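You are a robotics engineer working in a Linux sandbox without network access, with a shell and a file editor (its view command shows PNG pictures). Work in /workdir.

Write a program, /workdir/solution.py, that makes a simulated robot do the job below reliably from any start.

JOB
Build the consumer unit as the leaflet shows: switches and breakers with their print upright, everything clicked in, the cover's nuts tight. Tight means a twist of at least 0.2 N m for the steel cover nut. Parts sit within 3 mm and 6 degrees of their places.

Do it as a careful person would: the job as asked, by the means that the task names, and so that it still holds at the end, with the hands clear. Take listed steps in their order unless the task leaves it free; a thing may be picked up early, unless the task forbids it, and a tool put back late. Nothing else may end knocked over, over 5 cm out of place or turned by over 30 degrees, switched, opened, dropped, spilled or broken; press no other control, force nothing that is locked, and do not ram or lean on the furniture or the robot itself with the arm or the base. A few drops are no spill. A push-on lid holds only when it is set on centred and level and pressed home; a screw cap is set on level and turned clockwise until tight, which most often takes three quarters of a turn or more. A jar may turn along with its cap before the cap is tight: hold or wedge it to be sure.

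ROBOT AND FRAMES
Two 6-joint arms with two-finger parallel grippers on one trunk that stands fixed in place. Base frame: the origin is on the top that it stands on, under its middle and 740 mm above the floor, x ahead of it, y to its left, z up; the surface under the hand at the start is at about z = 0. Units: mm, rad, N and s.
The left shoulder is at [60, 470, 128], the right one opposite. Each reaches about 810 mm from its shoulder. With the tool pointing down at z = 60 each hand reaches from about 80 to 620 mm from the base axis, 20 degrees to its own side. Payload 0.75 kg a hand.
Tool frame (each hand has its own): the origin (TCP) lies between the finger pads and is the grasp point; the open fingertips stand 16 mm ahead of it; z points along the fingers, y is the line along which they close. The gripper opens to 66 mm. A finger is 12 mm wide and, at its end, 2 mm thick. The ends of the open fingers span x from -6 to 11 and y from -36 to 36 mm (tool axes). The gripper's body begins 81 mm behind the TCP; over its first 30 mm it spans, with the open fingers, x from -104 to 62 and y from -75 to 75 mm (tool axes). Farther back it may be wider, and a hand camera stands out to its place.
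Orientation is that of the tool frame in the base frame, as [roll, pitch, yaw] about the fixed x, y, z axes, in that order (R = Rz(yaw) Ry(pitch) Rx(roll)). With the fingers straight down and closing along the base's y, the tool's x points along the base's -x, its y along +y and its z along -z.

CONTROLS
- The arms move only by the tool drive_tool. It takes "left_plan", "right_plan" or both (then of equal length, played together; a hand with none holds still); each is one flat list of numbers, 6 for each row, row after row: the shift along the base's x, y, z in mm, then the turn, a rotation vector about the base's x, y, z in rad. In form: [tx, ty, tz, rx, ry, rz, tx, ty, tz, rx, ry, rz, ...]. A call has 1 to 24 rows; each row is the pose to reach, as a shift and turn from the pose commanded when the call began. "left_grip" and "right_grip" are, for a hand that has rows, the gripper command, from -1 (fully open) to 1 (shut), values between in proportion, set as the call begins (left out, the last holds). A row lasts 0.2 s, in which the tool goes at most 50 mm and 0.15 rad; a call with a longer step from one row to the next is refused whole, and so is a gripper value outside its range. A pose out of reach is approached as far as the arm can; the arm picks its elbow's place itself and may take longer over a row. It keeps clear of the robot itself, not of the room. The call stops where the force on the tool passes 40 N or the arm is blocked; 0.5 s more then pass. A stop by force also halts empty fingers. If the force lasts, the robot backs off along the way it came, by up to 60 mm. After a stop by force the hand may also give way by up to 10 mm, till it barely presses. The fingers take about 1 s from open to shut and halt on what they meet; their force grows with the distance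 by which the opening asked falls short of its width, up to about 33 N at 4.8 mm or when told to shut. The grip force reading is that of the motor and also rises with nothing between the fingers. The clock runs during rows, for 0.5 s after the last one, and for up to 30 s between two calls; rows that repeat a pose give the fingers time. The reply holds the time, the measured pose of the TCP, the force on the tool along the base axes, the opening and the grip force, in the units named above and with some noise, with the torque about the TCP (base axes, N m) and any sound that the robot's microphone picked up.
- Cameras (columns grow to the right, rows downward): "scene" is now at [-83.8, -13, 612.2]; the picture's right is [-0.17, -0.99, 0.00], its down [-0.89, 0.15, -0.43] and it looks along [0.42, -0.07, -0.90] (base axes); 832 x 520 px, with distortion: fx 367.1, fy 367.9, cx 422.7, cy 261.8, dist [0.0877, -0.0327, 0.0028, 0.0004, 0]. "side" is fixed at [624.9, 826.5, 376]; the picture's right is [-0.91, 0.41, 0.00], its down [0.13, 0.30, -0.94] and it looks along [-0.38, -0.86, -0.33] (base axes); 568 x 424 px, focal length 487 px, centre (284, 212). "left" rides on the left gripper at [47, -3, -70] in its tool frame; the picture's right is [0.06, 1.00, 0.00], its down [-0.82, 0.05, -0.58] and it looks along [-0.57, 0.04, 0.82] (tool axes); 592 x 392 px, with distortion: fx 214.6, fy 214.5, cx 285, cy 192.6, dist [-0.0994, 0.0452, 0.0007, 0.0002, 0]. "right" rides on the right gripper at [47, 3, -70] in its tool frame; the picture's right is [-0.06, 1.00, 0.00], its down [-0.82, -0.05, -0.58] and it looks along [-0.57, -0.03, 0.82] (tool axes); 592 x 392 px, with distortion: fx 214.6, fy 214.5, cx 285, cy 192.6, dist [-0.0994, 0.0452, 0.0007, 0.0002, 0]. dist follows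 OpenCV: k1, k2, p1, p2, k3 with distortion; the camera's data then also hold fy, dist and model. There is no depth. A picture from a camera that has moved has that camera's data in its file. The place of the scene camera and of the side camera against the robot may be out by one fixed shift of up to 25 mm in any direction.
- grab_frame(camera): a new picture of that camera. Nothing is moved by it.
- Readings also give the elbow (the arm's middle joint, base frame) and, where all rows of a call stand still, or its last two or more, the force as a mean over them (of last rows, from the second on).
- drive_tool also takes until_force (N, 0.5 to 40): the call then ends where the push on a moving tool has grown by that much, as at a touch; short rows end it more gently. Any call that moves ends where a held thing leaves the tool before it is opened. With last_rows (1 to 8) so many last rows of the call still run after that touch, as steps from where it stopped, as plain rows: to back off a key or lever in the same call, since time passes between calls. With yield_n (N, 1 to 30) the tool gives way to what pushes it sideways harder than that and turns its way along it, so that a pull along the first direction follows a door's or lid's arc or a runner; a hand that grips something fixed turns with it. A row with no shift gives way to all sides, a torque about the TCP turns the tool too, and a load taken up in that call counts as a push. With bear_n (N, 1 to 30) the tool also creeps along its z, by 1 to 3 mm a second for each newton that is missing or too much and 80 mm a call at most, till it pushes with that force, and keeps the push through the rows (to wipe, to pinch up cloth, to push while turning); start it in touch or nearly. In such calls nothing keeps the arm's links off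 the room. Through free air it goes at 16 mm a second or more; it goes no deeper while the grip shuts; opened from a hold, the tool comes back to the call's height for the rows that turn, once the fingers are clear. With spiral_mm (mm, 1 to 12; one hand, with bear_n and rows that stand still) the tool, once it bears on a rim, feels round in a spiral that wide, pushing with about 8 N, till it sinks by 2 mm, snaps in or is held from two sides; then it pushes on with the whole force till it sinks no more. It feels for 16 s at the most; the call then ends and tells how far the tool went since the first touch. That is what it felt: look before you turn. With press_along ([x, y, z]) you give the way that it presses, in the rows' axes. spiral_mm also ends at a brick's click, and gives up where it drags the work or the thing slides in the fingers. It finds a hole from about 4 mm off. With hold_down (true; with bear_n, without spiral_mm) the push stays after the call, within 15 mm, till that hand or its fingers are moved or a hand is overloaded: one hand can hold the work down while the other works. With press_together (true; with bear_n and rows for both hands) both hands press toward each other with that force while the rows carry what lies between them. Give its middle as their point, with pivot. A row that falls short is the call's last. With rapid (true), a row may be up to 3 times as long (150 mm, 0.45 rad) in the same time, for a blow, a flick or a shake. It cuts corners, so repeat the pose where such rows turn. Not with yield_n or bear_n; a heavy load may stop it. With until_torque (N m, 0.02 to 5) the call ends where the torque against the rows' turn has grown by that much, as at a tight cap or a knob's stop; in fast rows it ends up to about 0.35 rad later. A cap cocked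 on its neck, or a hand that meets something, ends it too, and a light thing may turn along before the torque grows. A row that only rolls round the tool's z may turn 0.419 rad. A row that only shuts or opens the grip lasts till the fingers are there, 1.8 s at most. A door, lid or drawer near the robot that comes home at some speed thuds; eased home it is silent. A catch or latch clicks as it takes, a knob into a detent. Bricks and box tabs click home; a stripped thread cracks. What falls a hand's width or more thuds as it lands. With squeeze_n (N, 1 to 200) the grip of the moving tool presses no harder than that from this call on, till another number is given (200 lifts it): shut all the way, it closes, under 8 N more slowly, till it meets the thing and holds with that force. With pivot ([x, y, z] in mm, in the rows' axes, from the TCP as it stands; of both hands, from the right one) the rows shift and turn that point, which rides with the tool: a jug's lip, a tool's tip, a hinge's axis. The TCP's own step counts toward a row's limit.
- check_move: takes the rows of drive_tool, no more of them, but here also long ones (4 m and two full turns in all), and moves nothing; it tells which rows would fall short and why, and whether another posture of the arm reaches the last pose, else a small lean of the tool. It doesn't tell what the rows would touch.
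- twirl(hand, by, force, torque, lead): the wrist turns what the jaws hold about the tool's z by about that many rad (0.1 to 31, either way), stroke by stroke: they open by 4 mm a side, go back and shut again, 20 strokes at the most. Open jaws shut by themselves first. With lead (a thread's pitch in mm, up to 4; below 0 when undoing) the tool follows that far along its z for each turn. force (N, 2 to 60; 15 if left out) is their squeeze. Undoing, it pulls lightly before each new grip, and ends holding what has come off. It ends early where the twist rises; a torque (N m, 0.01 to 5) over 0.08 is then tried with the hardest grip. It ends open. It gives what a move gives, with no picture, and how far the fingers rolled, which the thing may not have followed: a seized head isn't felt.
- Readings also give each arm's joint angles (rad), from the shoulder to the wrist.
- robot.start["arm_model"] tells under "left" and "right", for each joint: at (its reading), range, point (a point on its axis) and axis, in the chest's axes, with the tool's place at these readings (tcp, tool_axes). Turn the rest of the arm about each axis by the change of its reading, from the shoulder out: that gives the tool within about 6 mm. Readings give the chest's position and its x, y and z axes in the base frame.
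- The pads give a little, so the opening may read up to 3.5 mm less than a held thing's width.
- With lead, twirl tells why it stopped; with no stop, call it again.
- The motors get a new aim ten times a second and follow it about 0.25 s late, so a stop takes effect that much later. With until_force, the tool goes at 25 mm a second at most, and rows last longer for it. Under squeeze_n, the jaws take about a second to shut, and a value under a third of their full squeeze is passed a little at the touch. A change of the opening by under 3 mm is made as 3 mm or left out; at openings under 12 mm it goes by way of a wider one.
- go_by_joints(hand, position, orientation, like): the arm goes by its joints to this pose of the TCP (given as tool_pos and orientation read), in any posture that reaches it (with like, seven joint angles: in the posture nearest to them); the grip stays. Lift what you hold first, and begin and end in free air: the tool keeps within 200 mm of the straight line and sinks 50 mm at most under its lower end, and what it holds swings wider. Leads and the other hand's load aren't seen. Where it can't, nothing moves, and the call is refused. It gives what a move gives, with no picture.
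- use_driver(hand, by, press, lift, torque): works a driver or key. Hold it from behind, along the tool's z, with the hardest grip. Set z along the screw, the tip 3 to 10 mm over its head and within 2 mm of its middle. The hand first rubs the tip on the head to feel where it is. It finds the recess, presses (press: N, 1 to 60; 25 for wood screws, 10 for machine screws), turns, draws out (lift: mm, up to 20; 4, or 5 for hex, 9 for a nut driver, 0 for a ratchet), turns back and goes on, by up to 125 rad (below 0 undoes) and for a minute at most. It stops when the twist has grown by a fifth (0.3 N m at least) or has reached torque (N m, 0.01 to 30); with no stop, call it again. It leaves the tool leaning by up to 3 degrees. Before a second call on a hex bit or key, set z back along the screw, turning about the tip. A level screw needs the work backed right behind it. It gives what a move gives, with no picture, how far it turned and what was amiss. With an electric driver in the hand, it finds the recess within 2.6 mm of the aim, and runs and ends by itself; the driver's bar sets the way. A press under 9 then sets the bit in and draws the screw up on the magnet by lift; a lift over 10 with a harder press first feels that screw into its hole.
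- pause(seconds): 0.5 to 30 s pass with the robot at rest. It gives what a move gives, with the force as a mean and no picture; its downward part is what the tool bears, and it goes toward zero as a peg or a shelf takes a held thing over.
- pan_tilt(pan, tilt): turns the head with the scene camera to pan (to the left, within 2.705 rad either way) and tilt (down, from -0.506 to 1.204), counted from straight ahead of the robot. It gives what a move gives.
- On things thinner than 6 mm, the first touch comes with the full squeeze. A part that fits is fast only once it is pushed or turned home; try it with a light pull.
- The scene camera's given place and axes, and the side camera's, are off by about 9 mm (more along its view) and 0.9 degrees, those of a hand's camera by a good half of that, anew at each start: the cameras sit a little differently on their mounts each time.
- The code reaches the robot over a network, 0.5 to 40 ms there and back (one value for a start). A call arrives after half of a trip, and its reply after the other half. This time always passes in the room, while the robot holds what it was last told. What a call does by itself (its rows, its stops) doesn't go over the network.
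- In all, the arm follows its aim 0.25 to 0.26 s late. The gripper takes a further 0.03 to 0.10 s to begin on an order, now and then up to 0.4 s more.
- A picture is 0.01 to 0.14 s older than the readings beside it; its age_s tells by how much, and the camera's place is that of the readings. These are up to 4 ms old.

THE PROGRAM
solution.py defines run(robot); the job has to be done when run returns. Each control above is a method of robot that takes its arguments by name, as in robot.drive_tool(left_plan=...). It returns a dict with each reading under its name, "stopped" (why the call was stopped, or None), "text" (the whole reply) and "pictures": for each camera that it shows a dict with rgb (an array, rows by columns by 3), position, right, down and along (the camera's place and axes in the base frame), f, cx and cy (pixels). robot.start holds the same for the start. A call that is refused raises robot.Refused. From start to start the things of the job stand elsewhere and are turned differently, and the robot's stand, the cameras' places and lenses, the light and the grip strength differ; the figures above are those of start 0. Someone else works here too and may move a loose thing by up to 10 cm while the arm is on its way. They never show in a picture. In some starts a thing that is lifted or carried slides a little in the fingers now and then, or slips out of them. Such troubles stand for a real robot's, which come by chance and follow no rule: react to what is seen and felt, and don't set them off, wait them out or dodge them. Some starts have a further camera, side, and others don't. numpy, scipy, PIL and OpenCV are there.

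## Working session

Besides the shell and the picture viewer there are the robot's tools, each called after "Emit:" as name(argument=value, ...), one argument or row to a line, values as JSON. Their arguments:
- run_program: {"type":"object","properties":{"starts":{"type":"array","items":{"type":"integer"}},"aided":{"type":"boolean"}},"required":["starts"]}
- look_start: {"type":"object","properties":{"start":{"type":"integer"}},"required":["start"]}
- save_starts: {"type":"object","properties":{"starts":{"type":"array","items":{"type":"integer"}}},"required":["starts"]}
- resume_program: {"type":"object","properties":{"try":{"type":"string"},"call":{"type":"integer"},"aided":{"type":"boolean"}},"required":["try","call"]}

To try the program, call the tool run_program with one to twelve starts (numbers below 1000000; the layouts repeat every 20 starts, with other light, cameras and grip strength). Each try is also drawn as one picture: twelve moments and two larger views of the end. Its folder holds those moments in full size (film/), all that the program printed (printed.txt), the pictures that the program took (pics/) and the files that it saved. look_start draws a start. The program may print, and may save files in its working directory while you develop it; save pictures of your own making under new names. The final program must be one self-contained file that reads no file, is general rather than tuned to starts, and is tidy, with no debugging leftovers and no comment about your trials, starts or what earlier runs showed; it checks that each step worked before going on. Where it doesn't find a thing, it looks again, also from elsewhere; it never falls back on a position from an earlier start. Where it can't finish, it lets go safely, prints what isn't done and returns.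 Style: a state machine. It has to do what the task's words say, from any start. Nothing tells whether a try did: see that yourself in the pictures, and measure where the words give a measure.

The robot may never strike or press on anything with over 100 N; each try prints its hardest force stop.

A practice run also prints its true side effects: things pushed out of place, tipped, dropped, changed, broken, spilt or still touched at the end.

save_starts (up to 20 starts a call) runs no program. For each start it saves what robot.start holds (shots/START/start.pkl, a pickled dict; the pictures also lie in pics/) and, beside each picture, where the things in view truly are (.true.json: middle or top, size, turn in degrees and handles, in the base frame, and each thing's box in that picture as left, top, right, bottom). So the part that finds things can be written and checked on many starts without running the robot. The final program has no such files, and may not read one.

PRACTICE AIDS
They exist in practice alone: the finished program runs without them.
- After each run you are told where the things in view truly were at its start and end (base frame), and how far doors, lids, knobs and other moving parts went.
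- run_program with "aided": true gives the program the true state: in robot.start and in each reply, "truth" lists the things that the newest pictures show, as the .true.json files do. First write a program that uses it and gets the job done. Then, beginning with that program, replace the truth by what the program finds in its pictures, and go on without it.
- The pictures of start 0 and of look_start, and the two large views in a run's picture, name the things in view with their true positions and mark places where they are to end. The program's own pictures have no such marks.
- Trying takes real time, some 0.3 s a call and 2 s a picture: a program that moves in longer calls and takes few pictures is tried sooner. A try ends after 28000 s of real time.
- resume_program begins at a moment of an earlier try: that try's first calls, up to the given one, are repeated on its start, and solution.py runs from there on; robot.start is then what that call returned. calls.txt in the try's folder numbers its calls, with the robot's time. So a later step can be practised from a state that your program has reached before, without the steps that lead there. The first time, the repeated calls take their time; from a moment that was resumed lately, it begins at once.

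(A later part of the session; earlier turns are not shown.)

```bash
cd /workdir; cat tmp/g2.py; cat dev/mock.py; cat dev/ed.py; cat src/c1_gripper.py src/c2_parts.py
```

```text
import sys,os; sys.path.insert(0,'/workdir/dev')
import mock,numpy as np,time
ns,G,job,R=mock.make(16)
job.prepare()
sc=job.scene
allparts=list(sc.parts)
rng=np.random.default_rng(int(sys.argv[1]))
seats={}
for k,s in G.STEPS: seats.setdefault(k,s)
kinds=[G.GROMMET,G.BUSBAR,G.EARTH_BAR,G.MAIN_SWITCH,G.BLUE,G.BLANK,G.NUT,G.COVER]
for it in range(int(sys.argv[2])):
  for kind in kinds:
    part=[p for p in allparts if p.kind is kind][0]
    sc.parts[:]=[part]
    while True:
        mid=np.array([rng.uniform(75,560),rng.uniform(-400,400),0])
        ups=np.unique(kind.stances[:,2].round(2),axis=0); up=ups[rng.integers(len(ups))]
        c=np.flatnonzero(np.abs(kind.stances[:,2]-up).max(1)<0.02)
        Rm=G.rot_z(rng.uniform(0,6.28))@kind.stances[c[0]]
        T=kind.resting(Rm,mid,sc.ground(mid))
        pts=G.apply(T,kind.beads)
        gap=G.Room(lambda p:-np.inf,G.Room.of(sc,part).obstacles).clearance(pts[None],np.zeros(len(pts)))[0]
        if gap>12: break
    part.put(T,G.spread(.1,.1)); t=time.process_time()
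    for least in (1.0,-1.5):
        m=G.Planner(sc,job.rig.arms,part,seats[kind],least,0,False).next_move()
        if m: break
    print('OK ' if m else 'NONE',kind.name,mid[:2].round(),'up',up,'x',Rm[:,0].round(1),'z',Rm[:,2].round(1),'gap',round(gap),'least',least,'%.1fs'%(time.process_time()-t),flush=True)
"""kinematic mock: python3 dev/mock.py N.. runs the whole job on tmp/sceneN.pkl with oracle vision"""
import os,sys,pickle,time,traceback,io,contextlib
os.environ['OMP_NUM_THREADS']=os.environ['OPENBLAS_NUM_THREADS']='1'
sys.path.insert(0,'/workdir/dev')
import mk,numpy as np
from scipy.spatial.transform import Rotation
def make(N):
    ns={'START':N}; mk.load_src(ns); G=type('G',(),ns); G=type('G',(),{k:staticmethod(v) if callable(v) and not isinstance(v,type) else v for k,v in ns.items() if not k.startswith('__')})
    start=pickle.load(open(f'/workdir/shots/{N%20}/start.pkl','rb')); rng=np.random.default_rng(N)
    class Robot:
        class Refused(Exception): pass
        def __init__(s):
            s.start=start; s.n=0; s.t=0; s.truth=None; s.pics=0; s.lag=G.Lag(); s.job=None
            s.cmd={a:G.pose(Rotation.from_euler('xyz',start[a+'_orientation']).as_matrix(),start[a+'_tool_pos']) for a in ('left','right')}
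            s.q={a:G.joints_for(a,T) for a,T in s.cmd.items()}; s.w={'left':66.,'right':66.}; s.heard=''
        def go(s,a,T):
            aim=G.joints_for(a,T); loads=G.Posture(a,aim).loads()
            lo,hi=aim-s.lag.at(loads,np.ones(6)),aim-s.lag.at(loads,-np.ones(6)); q=np.clip(s.q[a],lo,hi)
            s.q[a]=q+(q!=s.q[a])*rng.normal(size=6)*0.002
        def reply(s):
            s.n+=1; r={'t':s.t,'stopped':None,'text':s.heard,'pictures':{}}; s.heard=''
            for a in s.q:
                T=G.Posture(a,s.q[a]).tool; r.update({a+'_tool_pos':T[:3,3],a+'_orientation':Rotation.from_matrix(T[:3,:3]).as_euler('xyz'),a+'_force':[0,0,0],a+'_ft_torque':[0,0,0],a+'_gripper_width':s.w[a],a+'_grasp_force':0})
            return r
        def drive_tool(s,**k):
            for a in s.q:
                if a+'_plan' in k:
                    rows=np.reshape(k[a+'_plan'],(-1,6)); T0=last=s.cmd[a]; assert len(rows)<=24
                    for row in rows:
                        T=G.nudged(T0,row); d=G.difference(T,last); assert np.linalg.norm(d[:3])<=50 and np.linalg.norm(d[3:])<=(.15 if np.linalg.norm(d[:3])>1e-6 else .419),d
                        s.go(a,T); last=T
                    s.cmd[a]=last; dt=0.2*len(rows)+.5
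                    if a+'_grip' in k:
                        w=(1-k[a+'_grip'])*33; m=s.job.move; dt+=0.5
                        s.w[a]=w if w>1 else (m.taker.grip if m.taker and m.taker.arm.side==a else m.grip).width-1
            s.t+=dt; return s.reply()
        def go_by_joints(s,hand,position,orientation,like):
            s.cmd[hand]=G.pose(Rotation.from_euler('xyz',orientation).as_matrix(),position); s.go(hand,s.cmd[hand]); s.t+=2; return s.reply()
        def twirl(s,**k): s.t+=20; s.w[k['hand']]=34; s.heard='stopped: the twist rose'; return s.reply()
        def pause(s,seconds): s.t+=seconds; return s.reply()
        def pan_tilt(s,**k): s.t+=1; return s.reply()
    R=ns['ROBOT']=Robot(); exec(open('/workdir/dev/hooks.py').read(),ns)
    class FakeView:
        def __init__(s,*a): pass
        def track(s,*a,**k): return True
        def find_again(s,*a,**k): return True
        def take_stock(s,*a,**k): pass
        def follow_up(s,*a,**k): pass
        def surface(s,*a): return type('S',(),{'match':1})
        def sight(s,*a,**k): return type('S',(),{'good':False})
        def best_way_round(s,a,b): return a
    def look(self,*a,**k): R.pics+=1; return FakeView()
    G.Rig.look=G.Rig.overview=look
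    def fakebear(self,f):
        R.t+=1.1; p=R.job.part
        if p.kind.entry.clicks and not self.rig.heard_click and f>10 and (p not in R.job.reopened or R.job.reopened.total()>1): R.heard='heard: snap'; self.jaws(0)
        if p.kind is G.NUT and 'POP' in os.environ and not R.job.reopened and self.rig.latches==13: R.heard='heard: pop'
    G.Arm.bear=fakebear
    G.Arm.wring=lambda self,t: True
    roll=G.Arm.roll
    G.Arm.roll=lambda self,to,*a,**k: roll(self,to,*a,**k) or (to>.5 and R.job.spent['tighten']>2)
    job=R.job=G.Job(R); kinds={k.name:k for f in G.FAMILIES+((G.BENCH,G.BASE),) for k in f}; sc=job.scene
    for name,T in pickle.load(open(f'/workdir/tmp/scene{N}.pkl','rb')):
        if name=='nut' and 'FLIP' in os.environ: T=T@G.NUT.flips[0]
        th=G.Thing(sc.belief,kinds[name],T,G.spread((.01,.01,5),.01) if kinds[name].entry else G.spread(.01,.01))
        if name in('bench','base'): setattr(sc,name,th)
        elif G.on_table(th.middle): sc.parts.append(th); sc.settle(th)
    def prepare():
        for a in job.rig.arms: a.jump(a.home); a.calibrated=True
        return job.choose
    job.prepare=prepare
    def skip():
        print('SKIP',job.wanted.name); sc.steps.pop(0); job.spent.clear(); job.seating=False
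        for a in job.rig.arms:
            if a.held: sc.parts.remove(a.held); a.held=None; R.w[a.side]=66; a.jump(a.home)
        return job.choose if sc.steps else None
    job.search=skip
    if "RECOVER" not in os.environ: job.recover=skip
    return ns,G,job,R
if __name__=='__main__':
    for N in map(int,sys.argv[1:]):
        ns,G,job,R=make(N); buf=io.StringIO(); c=time.process_time()
        with contextlib.redirect_stdout(buf):
            try: job.run()
            except Exception: traceback.print_exc(file=sys.stdout)
        txt=buf.getvalue(); open(f'/workdir/tmp/mock{N}.txt','w').write(txt); line=''
        for l in txt.splitlines():
            if l.startswith('== inspect'): line+=' | '+l.split(None,4)[4][:4]+' '
            elif l.startswith('   ->'): w=l.split(); line+={'pick':'p','set_down':'d','hand_over':'h','seat':'S'}.get(w[1],w[1])+w[2][0].upper()+l.split('tilt ')[1].split()[0]+' '
            elif l.startswith('== plan') and 'reopen' in l: line+=' REOPEN '
            elif l.startswith(('Setback','SKIP')) or 'Error' in l: line+='<'+l[:70]+'> '
        print(N,'t%.0f calls %d pics %d cpu %.0f'%(R.t,R.n,R.pics,time.process_time()-c),line,flush=True)
def sub(f,a,b,n=1):
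    f=f if '/' in f else '/workdir/src/'+f+'.py'*(not f.endswith('.py'))
    s=open(f).read(); assert s.count(a)>=1,(f,a); assert n==0 or s.count(a)==n,(f,a,s.count(a)); open(f,'w').write(s.replace(a,b))


# ---------------------------------------------------------------- the gripper, in its tool frame

TIP = np.array([2.5, 0.0, 16.0])
OPEN = 66.0
SIDES = (-1, 1)


def finger_solids(opening):
    """Both fingers: two struts each that meet in the tip, and the root behind them."""
    apex = [(0.8, 0.1, 16), (0.8, 1.0, 16), (0.8, 1.85, -1.5), (0.8, 7.9, -1.5)]
    struts = [apex + [(7.6, 0.1, 16), (7.6, 1.0, 16), (17.35, 5.3, -36), (17.65, 24.5, -36),
                      (7.8, 5.3, -36), (7.8, 24.5, -36)],
              apex + [(-2.6, 0.1, 16), (-2.6, 1.0, 16), (-21.3, 5.2, -36), (-21.3, 20.8, -36),
                      (-10.8, 5.2, -36), (-10.8, 20.8, -36)]]
    roots = [[(x, y, z) for y in (5.3, 26.5) for x, z in outline] for outline in (
        ((7.8, -36), (17.5, -36), (24.5, -43), (27, -51), (25, -59), (18, -62)),
        ((-10.8, -36), (-21.3, -36), (-27, -52), (-25, -60), (-18, -62)),
        ((-20, -57), (20, -57), (-20, -78), (20, -78)))]
    return [((np.array(corners) + (0, opening / 2, 0)) * (1, side, 1), 'robot')
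            for side in (1, -1) for corners in struts + roots]


@functools.lru_cache(maxsize=None)
def finger_shape(opening):
    return Shape(finger_solids(opening), pitch=0.7, lowest=-31)


def fingers(opening):
    return finger_shape(round(opening * 2) / 2)


# The rail, the motor, the blind housing and the camera.
HAND_BODY = [box((-30, 20), (-76, 76), (-108, -76), 'robot'), box((-38, 22), (-25, 25), (-200, -105), 'robot'),
             box((-106, -36), (-23, 23), (-140, -86), 'robot'), box((20, 64), (-17, 17), (-102, -64), 'robot')]
HAND_SHAPE = Shape(HAND_BODY, pitch=10)
UPPER_ARM_SHAPE = Shape([box((-45, 100), (-60, 60), (-40, 335), 'robot')], pitch=20)
FOREARM_SHAPE = Shape([box((-40, FOREARM + 35), (-42, 42), (-32, 32), 'robot')], pitch=20)


def finger_section(back):
    """A finger's extent in x, and outward from its tip's inner face, that far behind its tip."""
    return ((max(-2.6 - 0.36 * back, -27), 7.6 + 0.19 * back + 9 * (back > 55)),
            (min(0.1 * back, 5.3), min(1 + 0.42 * back, 26.5)))


@functools.lru_cache(maxsize=None)
def hand_beads(opening):
    """Spheres, as rows of x, y, z and radius, that stand for the hand where it must keep clear of things."""
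    beads = []
    for back, side in itertools.product((0, 5, 11, 18, 26, 35, 45, 56, 68), SIDES):
        (x0, x1), (y0, y1), r = *finger_section(back), 0.07 * back
        beads += [(x, side * (opening / 2 + y), TIP[2] - back, r)
                  for x in np.linspace(x0 + r, x1 - r, 3) for y in (y0 + r, y1 - r)]
    for corners, _ in HAND_BODY:
        counts = np.round(np.ptp(corners, axis=0) / 24).astype(int)
        cell = np.ptp(corners, axis=0) / counts
        beads += [(*(corners.min(0) + cell * (np.array(i) + 0.5)), norm(cell) / 2) for i in np.ndindex(*counts)]
    return np.array(beads)


def hand_blocks(opening):
    """Boxes that stand for the hand where it is in the other hand's way."""
    solids = list(HAND_BODY)
    for (near, far), side in itertools.product(itertools.pairwise((0, 7, 15, 25, 38, 54, 94)), SIDES):
        x, y = finger_section(far)
        solids.append(box(x, (side * opening / 2, side * (opening / 2 + y[1])), (TIP[2] - near, TIP[2] - far), 'robot'))
    return blocks_of(solids)


# ---------------------------------------------------------------- the parts, z up from their undersides

MAT_TOP = 9.0
FLOOR = 4.3
BAR_SEATS = {'orange': (15.7, -41.9, 62), 'green': (54.9, 55.9, 40), 'blue': (-54.9, 55.9, 40)}
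HOLES = ((-108, -52), (108, -52))
STUDS = ((-122, 0), (122, 0))


def bench_solids():
    """The mat with its label, and the leaflet that leans on its stand."""
    c, s = math.cos(radians(60)), math.sin(radians(60))
    sheet = [(122 + a * c + b * s, 3 + a * s - b * c) for a in (0, 300) for b in (0, 3)]
    return [box((-428, 428), (-204, 324), (-0.2, 0), 'mat'), box((-428, 428), (-204, 324), (-MAT_TOP, -0.2), 'wood'),
            box((255, 408), (271, 306), (0, 0.2), 'white'), slab((-210, 210), sheet, 'white')]


def base_solids():
    solids = [box((-140, 140), (-80, 80), (0, FLOOR), 'white'),
              box((-107.4, 107.4), (-16.75, 16.75), (FLOOR, 23.5), 'white'),
              box((-107.4, 107.4), (-16.75, 16.75), (23.5, 23.9), 'rail')]
    stop = ((99.6, 23.9), (107, 23.9), (107, 40), (102.6, 40), (99.6, 36.8))
    wall = ((0, FLOOR), (4, FLOOR), (4, 11.6), (1.8, 11.6), (0, 9.2))
    for s, stud, hole in zip(SIDES, STUDS, HOLES):
        solids += [box((-140, 140), (s * 80, s * 76.8), (0, 15.3), 'white'),
                   box((s * 140, s * 136.8), (-80, 80), (0, 15.3), 'white'),
                   (np.array([(s * x, y, z) for x, z in stop for y in (-15, 15)]), 'grey'),
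                   lathe(*stud, [(7.1, FLOOR), (7.1, 63.5)], 'white'),
                   lathe(*stud, [(2.95, 63.5), (2.95, 83.3), (1.8, 85)], 'steel', 12),
                   lathe(*hole, [(10.6, FLOOR), (10.6, FLOOR + 0.3)], 'black', 16),
                   *ring(*hole, [(10.4, FLOOR), (14.3, FLOOR), (14.3, 10.4), (10.4, 10.4)], 'white')]
    for colour, (x, y, half) in BAR_SEATS.items():
        solids.append(box((x - half, x + half), (y - 4.9, y + 4.9), (FLOOR, FLOOR + 0.3), colour))
        for s in SIDES:
            solids.append((np.array([(x + s * (half + 0.5 + a), y + b * 10.6, z) for a, z in wall for b in SIDES]), 'white'))
            solids += [slab((x + s * (half + 0.5), x + s * (half - 10.2)), [(y + b * (6.6 + a), z) for a, z in wall],
                            'white') for b in SIDES]
    return solids


def module_solids(colour, poles):
    """A breaker or switch with its print toward +y; with no colour, the blanking module."""
    half, body = 9 * poles - 0.35, 'white' if colour else 'grey'
    foot = ((18, 5.7), (41, 5.7), (18, 2.3), (19.8, 0), (41, 0))
    solids = [box((-half, half), (-41, 41), (5.7, 44), body),
              box((0.4 - half, half - 0.4), (-22.4, 22.4), (44, 66.2), body),
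              *(slab((-half, half), [(s * y, z) for y, z in foot], body) for s in SIDES)]
    if colour:
        solids += [box((0.5 - half, half - 0.5), (-20.8, 4.2), (66.2, 66.4), colour),
                   box((3.3 - half, half - 3.3), (-14.6, -7.1), (66.2, 74.1), colour)]
        for s, x in itertools.product(SIDES, 18 * np.arange(poles) - 9 * (poles - 1)):
            solids += [lathe(x, s * 32.1, [(4.1, 44), (4.1, 44.3)], 'steel', 10),
                       box((x - 3.7, x + 3.7), (s * 41, s * 41.2), (21.8, 30.7), 'black')]
    return solids


def bar_solids(colour):
    return [box((-40, 40), (-6, 6), (0, 15), colour), box((-36.3, 36.3), (-4.2, 4.2), (15, 24), 'brass'),
            *(lathe(9.2 * (i - 3.5), 0, [(2.5, 24), (2.5, 25.3)], 'steel', 8) for i in range(8))]


def busbar_solids():
    return [box((-62, 62), (-6, 6), (0, 13), 'orange'),
            *(box((x - 2.7, x + 2.7), (-3.6, 3.6), (13, 14), 'copper') for x in range(-54, 55, 18))]


def grommet_solids():
    return [lathe(0, 0, [(8.5, 0), (10, 1.5), (10, 6)], 'black'), lathe(0, 0, [(14, 6), (14, 16.4), (13.4, 17)], 'black', 24),
            lathe(0, 0, [(10.1, 17), (10.1, 18), (7.1, 21)], 'black')]


def nut_solids():
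    return [lathe(0, 0, [(7, 0), (7, 4)], 'mirror', 12), lathe(0, 0, [(12.4, 4), (13, 4.6)], 'steel', 24),
            lathe(0, 0, [(13, 4.6), (13, 14.4)], 'mirror', 24), lathe(0, 0, [(13, 14.4), (12.4, 15)], 'steel', 24),
            lathe(0, 0, [(3.1, -0.1), (3.1, 15.1)], 'black', 12)]


def cover_solids():
    handle = ((30, 3, 54), (27, 6, 54), (30, 3, 65), (27, 6, 65), (27, 3, 68), (27, 3, 51))
    solids = []
    for s, stud in zip(SIDES, STUDS):
        solids += [box((-140, 140), (s * 23.8, s * 80), (49, 51), 'white'),
                   box((s * 100.3, s * 140), (-23.8, 23.8), (49, 51), 'white'),
                   box((-140, 140), (s * 77, s * 80), (0, 49), 'white'),
                   box((s * 137, s * 140), (-77, 77), (0, 49), 'white'),
                   (np.array([(a * x, s * 52 + b * y, z) for a in SIDES for b in SIDES for x, y, z in handle]), 'grey'),
                   lathe(*stud, [(3.75, 51), (3.75, 51.1)], 'black', 12)]
    return solids
```

```bash
cd /workdir; export OMP_NUM_THREADS=1 OPENBLAS_NUM_THREADS=1; (timeout 400 python3 tmp/g2.py 1 30 > tmp/g2_1.txt 2>&1 &) ; timeout 400 python3 tmp/g2.py 2 30 > tmp/g2_2.txt 2>&1; sleep 5; cat tmp/g2_1.txt tmp/g2_2.txt | cut -c1-4 | sort | uniq -c; grep -h NONE tmp/g2_1.txt tmp/g2_2.txt | sort | cut -c1-150; cat dev/hooks.py | head -60
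```

```text
     25 NONE
    455 OK  
NONE blanking module [  77.0 -230.0] up [ 0.0  0.0 -1.0] x [0.5 0.8 0.0] z [ 0.0 -0.0 -1.0] gap 30 least -1.5 0.0s
NONE blanking module [ 139.0 -103.0] up [ 0.0  0.0 -1.0] x [ 1.0 -0.3  0.0] z [-0.0 -0.0 -1.0] gap 30 least -1.5 0.1s
NONE blanking module [ 177.0 -212.0] up [ 0.0  0.0 -1.0] x [-0.0  1.0  0.0] z [ 0.0  0.0 -1.0] gap 30 least -1.5 0.1s
NONE blanking module [ 273.0 -303.0] up [ 0.0  0.0 -1.0] x [-1.0  0.3  0.0] z [ 0.0  0.0 -1.0] gap 30 least -1.5 0.1s
NONE blanking module [ 288.0 -375.0] up [ 0.0  0.0 -1.0] x [ 0.9 -0.5  0.0] z [-0.0 -0.0 -1.0] gap 30 least -1.5 0.1s
NONE blanking module [ 360.0 -256.0] up [ 0.0  0.0 -1.0] x [-0.1 -1.0  0.0] z [-0.0  0.0 -1.0] gap 30 least -1.5 0.0s
NONE blanking module [ 530.0 -385.0] up [ 0.0  0.0 -1.0] x [ 0.7 -0.7  0.0] z [-0.0 -0.0 -1.0] gap 30 least -1.5 0.0s
NONE blanking module [151.0 206.0] up [ 0.0  0.0 -1.0] x [-0.4  0.9  0.0] z [ 0.0  0.0 -1.0] gap 30 least -1.5 0.1s
NONE blanking module [187.0 273.0] up [ 0.0  0.0 -1.0] x [-0.8  0.6  0.0] z [ 0.0  0.0 -1.0] gap 30 least -1.5 0.1s
NONE blanking module [211.0 -12.0] up [ 0.0  0.0 -1.0] x [ 1.0 -0.2  0.0] z [-0.0 -0.0 -1.0] gap 30 least -1.5 0.0s
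NONE blanking module [222.0  91.0] up [ 0.0  0.0 -1.0] x [-0.2  1.0  0.0] z [ 0.0  0.0 -1.0] gap 30 least -1.5 0.1s
NONE blanking module [228.0 198.0] up [ 0.0  0.0 -1.0] x [ 0.5 -0.8  0.0] z [-0.0 -0.0 -1.0] gap 30 least -1.5 0.0s
NONE blanking module [240.0 300.0] up [ 0.0  0.0 -1.0] x [-0.9  0.5  0.0] z [ 0.0  0.0 -1.0] gap 30 least -1.5 0.1s
NONE blanking module [242.0  -6.0] up [ 0.0  0.0 -1.0] x [-0.4  0.9  0.0] z [ 0.0  0.0 -1.0] gap 30 least -1.5 0.1s
NONE blanking module [281.0 127.0] up [ 0.0  0.0 -1.0] x [ 0.9 -0.4  0.0] z [-0.0 -0.0 -1.0] gap 30 least -1.5 0.0s
NONE blanking module [328.0 289.0] up [ 0.0  0.0 -1.0] x [0.4 0.9 0.0] z [ 0.0 -0.0 -1.0] gap 30 least -1.5 0.0s
NONE blanking module [361.0 355.0] up [ 0.0  0.0 -1.0] x [-1.0 -0.3  0.0] z [-0.0  0.0 -1.0] gap 30 least -1.5 0.1s
NONE blanking module [370.0 381.0] up [ 0.0  0.0 -1.0] x [-0.9  0.4  0.0] z [ 0.0  0.0 -1.0] gap 30 least -1.5 0.1s
NONE blanking module [424.0 324.0] up [ 0.0  0.0 -1.0] x [-1.0  0.1  0.0] z [ 0.0  0.0 -1.0] gap 30 least -1.5 0.1s
NONE blanking module [435.0 284.0] up [ 0.0  0.0 -1.0] x [-0.7  0.7  0.0] z [ 0.0  0.0 -1.0] gap 30 least -1.5 0.1s
NONE blanking module [474.0 145.0] up [ 0.0  0.0 -1.0] x [-0.5 -0.9  0.0] z [-0.0  0.0 -1.0] gap 22 least -1.5 0.0s
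NONE blanking module [488.0 156.0] up [ 0.0  0.0 -1.0] x [-0.9 -0.5  0.0] z [-0.0  0.0 -1.0] gap 19 least -1.5 0.1s
NONE blanking module [533.0 373.0] up [ 0.0  0.0 -1.0] x [ 1.0 -0.1  0.0] z [-0.0 -0.0 -1.0] gap 30 least -1.5 0.1s
NONE blue breaker [ 490.0 -223.0] up [ 0.0 -1.0  0.0] x [ 0.9 -0.5  0.0] z [0.5 0.9 0.0] gap 14 least -1.5 0.2s
NONE earth bar [365.0 391.0] up [0.0 1.0 0.0] x [ 1.0 -0.1  0.0] z [-0.1 -1.0  0.0] gap 30 least -1.5 0.3s
"""logging hooks, exec'd in the src namespace (ROBOT = recording robot)"""
import time as _time, pickle as _pickle
np.set_printoptions(suppress=True,precision=1,linewidth=200,floatmode='fixed')
KEY={'base':BASE,'cover':COVER,'grommet':GROMMET,'busbar':BUSBAR,'earth':EARTH_BAR,'neutral':NEUTRAL_BAR,'main':MAIN_SWITCH,'trip':TRIP_SWITCH,'yellow b':YELLOW,'blue b':BLUE,'green b':GREEN,'blanking':BLANK}
def kind_of(t): return next((k for a,k in KEY.items() if a in t['name']),None)
def fs(d): return '[%.1f %.1f %.1f|%.1f %.1f %.1f]'%(*d[:3],*np.degrees(d[3:]))
def true_of(thing):
    c=[t for t in ROBOT.truth or [] if kind_of(t) and kind_of(t).name==thing.kind.name]
    return min(c,key=lambda t:norm(thing.middle-t['centre'])) if c else None
def vs_truth(thing):
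    t=true_of(thing)
    return '' if t is None else 'err%s tilt %.0f/%.0f'%(thing.middle-t['centre'],np.degrees(np.arccos(np.clip(thing.pose[2,2],-1,1))),t['tilt'])
def wrap(cls,name):
    old=getattr(cls,name)
    def deco(f):
        @functools.wraps(old)
        def new(*a,**k): return f(old,*a,**k)
        setattr(cls,name,new)
    return deco
for _n in [n for n in vars(Job) if n in 'prepare calibrate survey choose search inspect plan pick set_down hand_over seat insert lift press regrip tighten release check tick_off recover give_up finish make_room'.split()]:
    @wrap(Job,_n)
    def _(old,self):
        if 'ON_STATE' in globals(): ON_STATE(self,old.__name__)
        c=_time.process_time(); print('== %s  #%d t%.0f'%(old.__name__,ROBOT.n,ROBOT.t),self.part.kind.name if self.part and old.__name__ not in('tick_off','choose','survey','search','calibrate') else '')
        try: return old(self)
        finally:
            if old.__name__=='plan' and self.move:
                m=self.move; print('   ->',m.action,m.arm.side,'grip z',m.grip.tool[:3,2],'w',m.grip.width,'tilt %.0f'%np.degrees(np.arccos(-m.station.tool[2,2])),'at',m.station.tool[:3,3],'tight %.1f'%m.station.empty.tightest,'q',np.degrees(joints_for(m.arm.side,m.station.tool)).round())
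            if _time.process_time()-c>3: print('   cpu %.1f'%(_time.process_time()-c))
@wrap(View,'sight')
def _(old,self,thing,*a,**k):
    s=old(self,thing,*a,**k); keep(self,s); return s
SIGHTS=[]; KEEP=1
def keep(view,s):
    s.n=ROBOT.n; SIGHTS.append(s); del SIGHTS[:-KEEP]
    if KEEP>1:
        import copy; s.picture=copy.copy(view.picture); s.picture.maps={}
@wrap(View,'track')
def _(old,self,thing,*a,**k):
    before=inverse(self.camera.pose)@thing.pose; ok=old(self,thing,*a,**k); s=SIGHTS[-1]; d=difference(inverse(self.camera.pose)@thing.pose,before); R=before[:3,:3].T
    print('   %s #%d %s m%.2f c%.2f n%.0f'%('track' if ok else 'LOST ',ROBOT.n,thing.kind.name[:8],s.fit.match,s.surface.match,s.fit.support),fs(np.r_[R@d[:3],R@d[3:]]),vs_truth(thing)); return ok
@wrap(View,'adopt')
def _(old,self,s,*a,**k):
    th=old(self,s,*a,**k); keep(self,s)
    print('   adopt #%d %s m%.2f c%.2f n%.0f'%(ROBOT.n,s.kind.name,s.fit.match,s.surface.match,s.fit.support),th.middle,vs_truth(th)); return th
@wrap(Arm,'align')
def _(old,self,frame,goal,*a,**k):
    n=ROBOT.n; R=lever(np.zeros(3),goal[:3,:3].T); d=R@difference(frame.pose,goal); r=old(self,frame,goal,*a,**k)
    print('   align',fs(d),'->',fs(R@difference(frame.pose,goal)),'%d nudges'%(ROBOT.n-n)); return r
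@wrap(Arm,'bear')
def _(old,self,*a,**k):
    p=self.tool.pose[:3,3].copy(); r=old(self,*a,**k); print('   bear %.0f'%a[-1],'read',self.force,'|%.0f|'%norm(self.force),'moved',self.tool.pose[:3,3]-p,r or ''); return r
@wrap(Arm,'jaws')
def _(old,self,w,*a,**k):
    r=old(self,w,*a,**k)
    if w==0: print('   shut',self.opening)
    return r
@wrap(Rig,'call')
def _(old,self,control,**k):
    r=old(self,control,**k); h=[l for l in r['text'].splitlines() if l.startswith('heard')]
```

```bash
cd /workdir; cat src/a_geometry.py src/c0_arm.py | grep -v '^$'
```

```text
"""Builds the consumer unit that the leaflet shows.
The parts are found by fitting solid models to the edges in the pictures; the same fits calibrate
the soft arms while they work. A planner strings picks, hand-overs and set-downs together until a
hand holds a part the way it goes in, and a state machine carries that out and checks each step.
Lengths are in mm, angles in rad, poses are 4 x 4 matrices.
"""
import collections
import contextlib
import functools
import itertools
import math
import re
from math import pi, radians
import cv2
import numpy as np
from numpy.linalg import norm
from scipy.sparse import csr_matrix
from scipy.sparse.csgraph import dijkstra
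from scipy.spatial import ConvexHull
from scipy.spatial.transform import Rotation
cv2.setNumThreads(1)
# ---------------------------------------------------------------- poses
UP = np.array([0.0, 0.0, 1.0])
def rot_x(a):
    c, s = math.cos(a), math.sin(a)
    return np.array([[1, 0, 0], [0, c, -s], [0, s, c]])
def rot_y(a):
    c, s = math.cos(a), math.sin(a)
    return np.array([[c, 0, s], [0, 1, 0], [-s, 0, c]])
def rot_z(a):
    c, s = math.cos(a), math.sin(a)
    return np.array([[c, -s, 0], [s, c, 0], [0, 0, 1]])
def rot(vector):
    return cv2.Rodrigues(np.asarray(vector, float))[0]
def turn_of(R):
    """The rotation vector of a rotation matrix."""
    v = np.array([R[2, 1] - R[1, 2], R[0, 2] - R[2, 0], R[1, 0] - R[0, 1]]) / 2
    s, c = norm(v), (R[0, 0] + R[1, 1] + R[2, 2] - 1) / 2
    if c < -0.9:
        return Rotation.from_matrix(R[:3, :3]).as_rotvec()
    return v * (math.atan2(s, c) / s) if s > 1e-9 else v
def pose(R=None, p=(0, 0, 0)):
    T = np.eye(4)
    if R is not None:
        T[:3, :3] = R
    T[:3, 3] = p
    return T
def inverse(T):
    return pose(T[:3, :3].T, -T[:3, :3].T @ T[:3, 3])
def apply(T, points):
    return np.asarray(points, float) @ T[:3, :3].T + T[:3, 3]
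def shifted(T, by):
    return pose(T[:3, :3], T[:3, 3] + by)
def nudged(T, step):
    """T shifted by step[:3] and turned about its own origin by step[3:], in the outer axes."""
    return pose(rot(step[3:]) @ T[:3, :3], T[:3, 3] + step[:3])
def difference(A, B):
    """The step that nudges B into A."""
    return np.concatenate([A[:3, 3] - B[:3, 3], turn_of(A[:3, :3] @ B[:3, :3].T)])
def sizes(shift, turn):
    """A step's six sizes, from mm and degrees."""
    return np.concatenate([np.ones(3) * shift, np.radians(np.ones(3) * turn)])
def spread(shift, turn):
    """A pose's covariance from its standard deviations, in mm and degrees."""
    return np.diag(sizes(shift, turn) ** 2)
def blend(A, B, share):
    return nudged(A, difference(B, A) * share)
def skew(v):
    return np.array([[0, -v[2], v[1]], [v[2], 0, -v[0]], [-v[1], v[0], 0]])
def unit(v):
    return v / (norm(v, axis=-1, keepdims=True) + 1e-12)
def wrapped(a):
    return (a + pi) % (2 * pi) - pi
def heading(v):
    return math.atan2(v[1], v[0])
def rot_between(a, b):
    """The shortest rotation that takes the direction a to b."""
    axis = np.cross(a, b)
    return rot(unit(axis) * math.atan2(norm(axis), np.dot(a, b)))
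def thinned(points, pitch):
    """One of the points from each cube of that size."""
    return points[np.unique(np.round(points / pitch), axis=0, return_index=True)[1]]
# ---------------------------------------------------------------- the arms' kinematics
SHOULDERS = {'left': np.array([60.0, 470.0, 128.3]), 'right': np.array([60.0, -470.0, 128.3])}
UPPER_ARM, FOREARM, HAND = np.array([60.0, 0.0, 300.0]), 300.0, 199.7
TOOL_AXES = np.array([[0.0, 0, 1], [0, 1, 0], [-1, 0, 0]])
# The joint angles used here: inside the joints' ranges, and away from a straight elbow or wrist.
LOWEST = np.array([-2.0, -1.6, 0.52, -2.9, 0.3, -2.92])
HIGHEST = np.array([2.0, 1.15, 2.95, 2.9, 2.1, 2.92])
def turns(angles, axis):
    """Rotation matrices about the x, y or z axis for an array of angles."""
    R = np.zeros(np.shape(angles) + (3, 3))
    i, j = (axis + 1) % 3, (axis + 2) % 3
    R[..., axis, axis], R[..., i, i], R[..., j, i] = 1, np.cos(angles), np.sin(angles)
    R[..., j, j], R[..., i, j] = R[..., i, i], -R[..., j, i]
    return R
class Posture:
    """Where an arm's joints and tool are at the joint angles q, or at an array of them."""
    def __init__(self, side, q):
        q = np.moveaxis(np.asarray(q, float), -1, 0)
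        upper = turns(q[0], 2) @ turns(q[1], 1)
        fore = upper @ turns(q[2] - pi / 2, 1)
        hand = fore @ turns(q[3], 0) @ turns(q[4], 1)
        self.shoulder = SHOULDERS[side] + 0 * upper[..., 0]
        self.elbow = self.shoulder + upper @ UPPER_ARM
        self.wrist = self.elbow + fore[..., 0] * FOREARM
        self.upper_arm, self.forearm = upper, fore
        self.axes = [UP, upper[..., 1], upper[..., 1], fore[..., 0], hand[..., 1], hand[..., 0]]
        self.tool = np.zeros(q.shape[1:] + (4, 4))
        self.tool[..., :3, :3] = hand @ turns(q[5], 0) @ TOOL_AXES
        self.tool[..., :3, 3], self.tool[..., 3, 3] = self.wrist + hand[..., 0] * HAND, 1
    def jacobian(self, point):
        """How a point that rides on the tool shifts and turns with each joint."""
        pivots = np.array([self.shoulder, self.shoulder, self.elbow, self.wrist, self.wrist, self.wrist])
        return np.hstack([np.cross(self.axes, point - pivots), self.axes]).T
    def loads(self):
        """The torques, in N m, that the arm's own weight puts on its joints."""
        links = ((2, 8, (self.shoulder + self.elbow) / 2), (4, 8, (self.elbow + self.wrist) / 2),
                 (6, 6, self.wrist + 70 * self.tool[:3, 2] - 8 * self.tool[:3, 0]))
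        return sum(-weight * self.jacobian(middle)[2] * (np.arange(6) < joints) for joints, weight, middle in links) / 1000
def joints_for(side, tools):
    """The joint angles, elbow up, for a pose of the tool or an array of them."""
    wrist = tools[..., :3, 3] - HAND * tools[..., :3, 2] - SHOULDERS[side]
    reach, upper = norm(wrist, axis=-1), norm(UPPER_ARM)
    waist = np.arctan2(wrist[..., 1], wrist[..., 0])
    rise = np.arcsin(wrist[..., 2] / reach) + np.arccos(np.clip(
        (upper ** 2 + reach ** 2 - FOREARM ** 2) / (2 * upper * reach), -1, 1))
    pitch = np.arccos(np.clip((reach ** 2 - upper ** 2 - FOREARM ** 2) / (2 * upper * FOREARM), -1, 1)) - rise
    shoulder = math.atan2(UPPER_ARM[2], UPPER_ARM[0]) - rise
    rest = turns(-pitch, 1) @ turns(-waist, 2) @ tools[..., :3, :3] @ TOOL_AXES.T
    return np.stack([waist, shoulder, pitch - shoulder + pi / 2, np.arctan2(rest[..., 1, 0], -rest[..., 2, 0]),
                     np.arccos(np.clip(rest[..., 0, 0], -1, 1)), np.arctan2(rest[..., 0, 1], rest[..., 0, 2])], -1)
def leeway(q):
    """How far joint angles are from the ends of their ranges, and the hand from the forearm; below zero outside."""
    folded = HIGHEST[4] + 0.45 * np.minimum(np.cos(q[..., 5]), 0) - q[..., 4]
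    return np.minimum(np.minimum(q - LOWEST, HIGHEST - q).min(-1), folded)
def pointing(facing, lean=0.0):
    """A tool that points down, its camera looking along a heading, its fingers leaning that way."""
    return rot_z(facing) @ rot_y(-lean) @ np.diag([-1.0, 1.0, -1.0])
```

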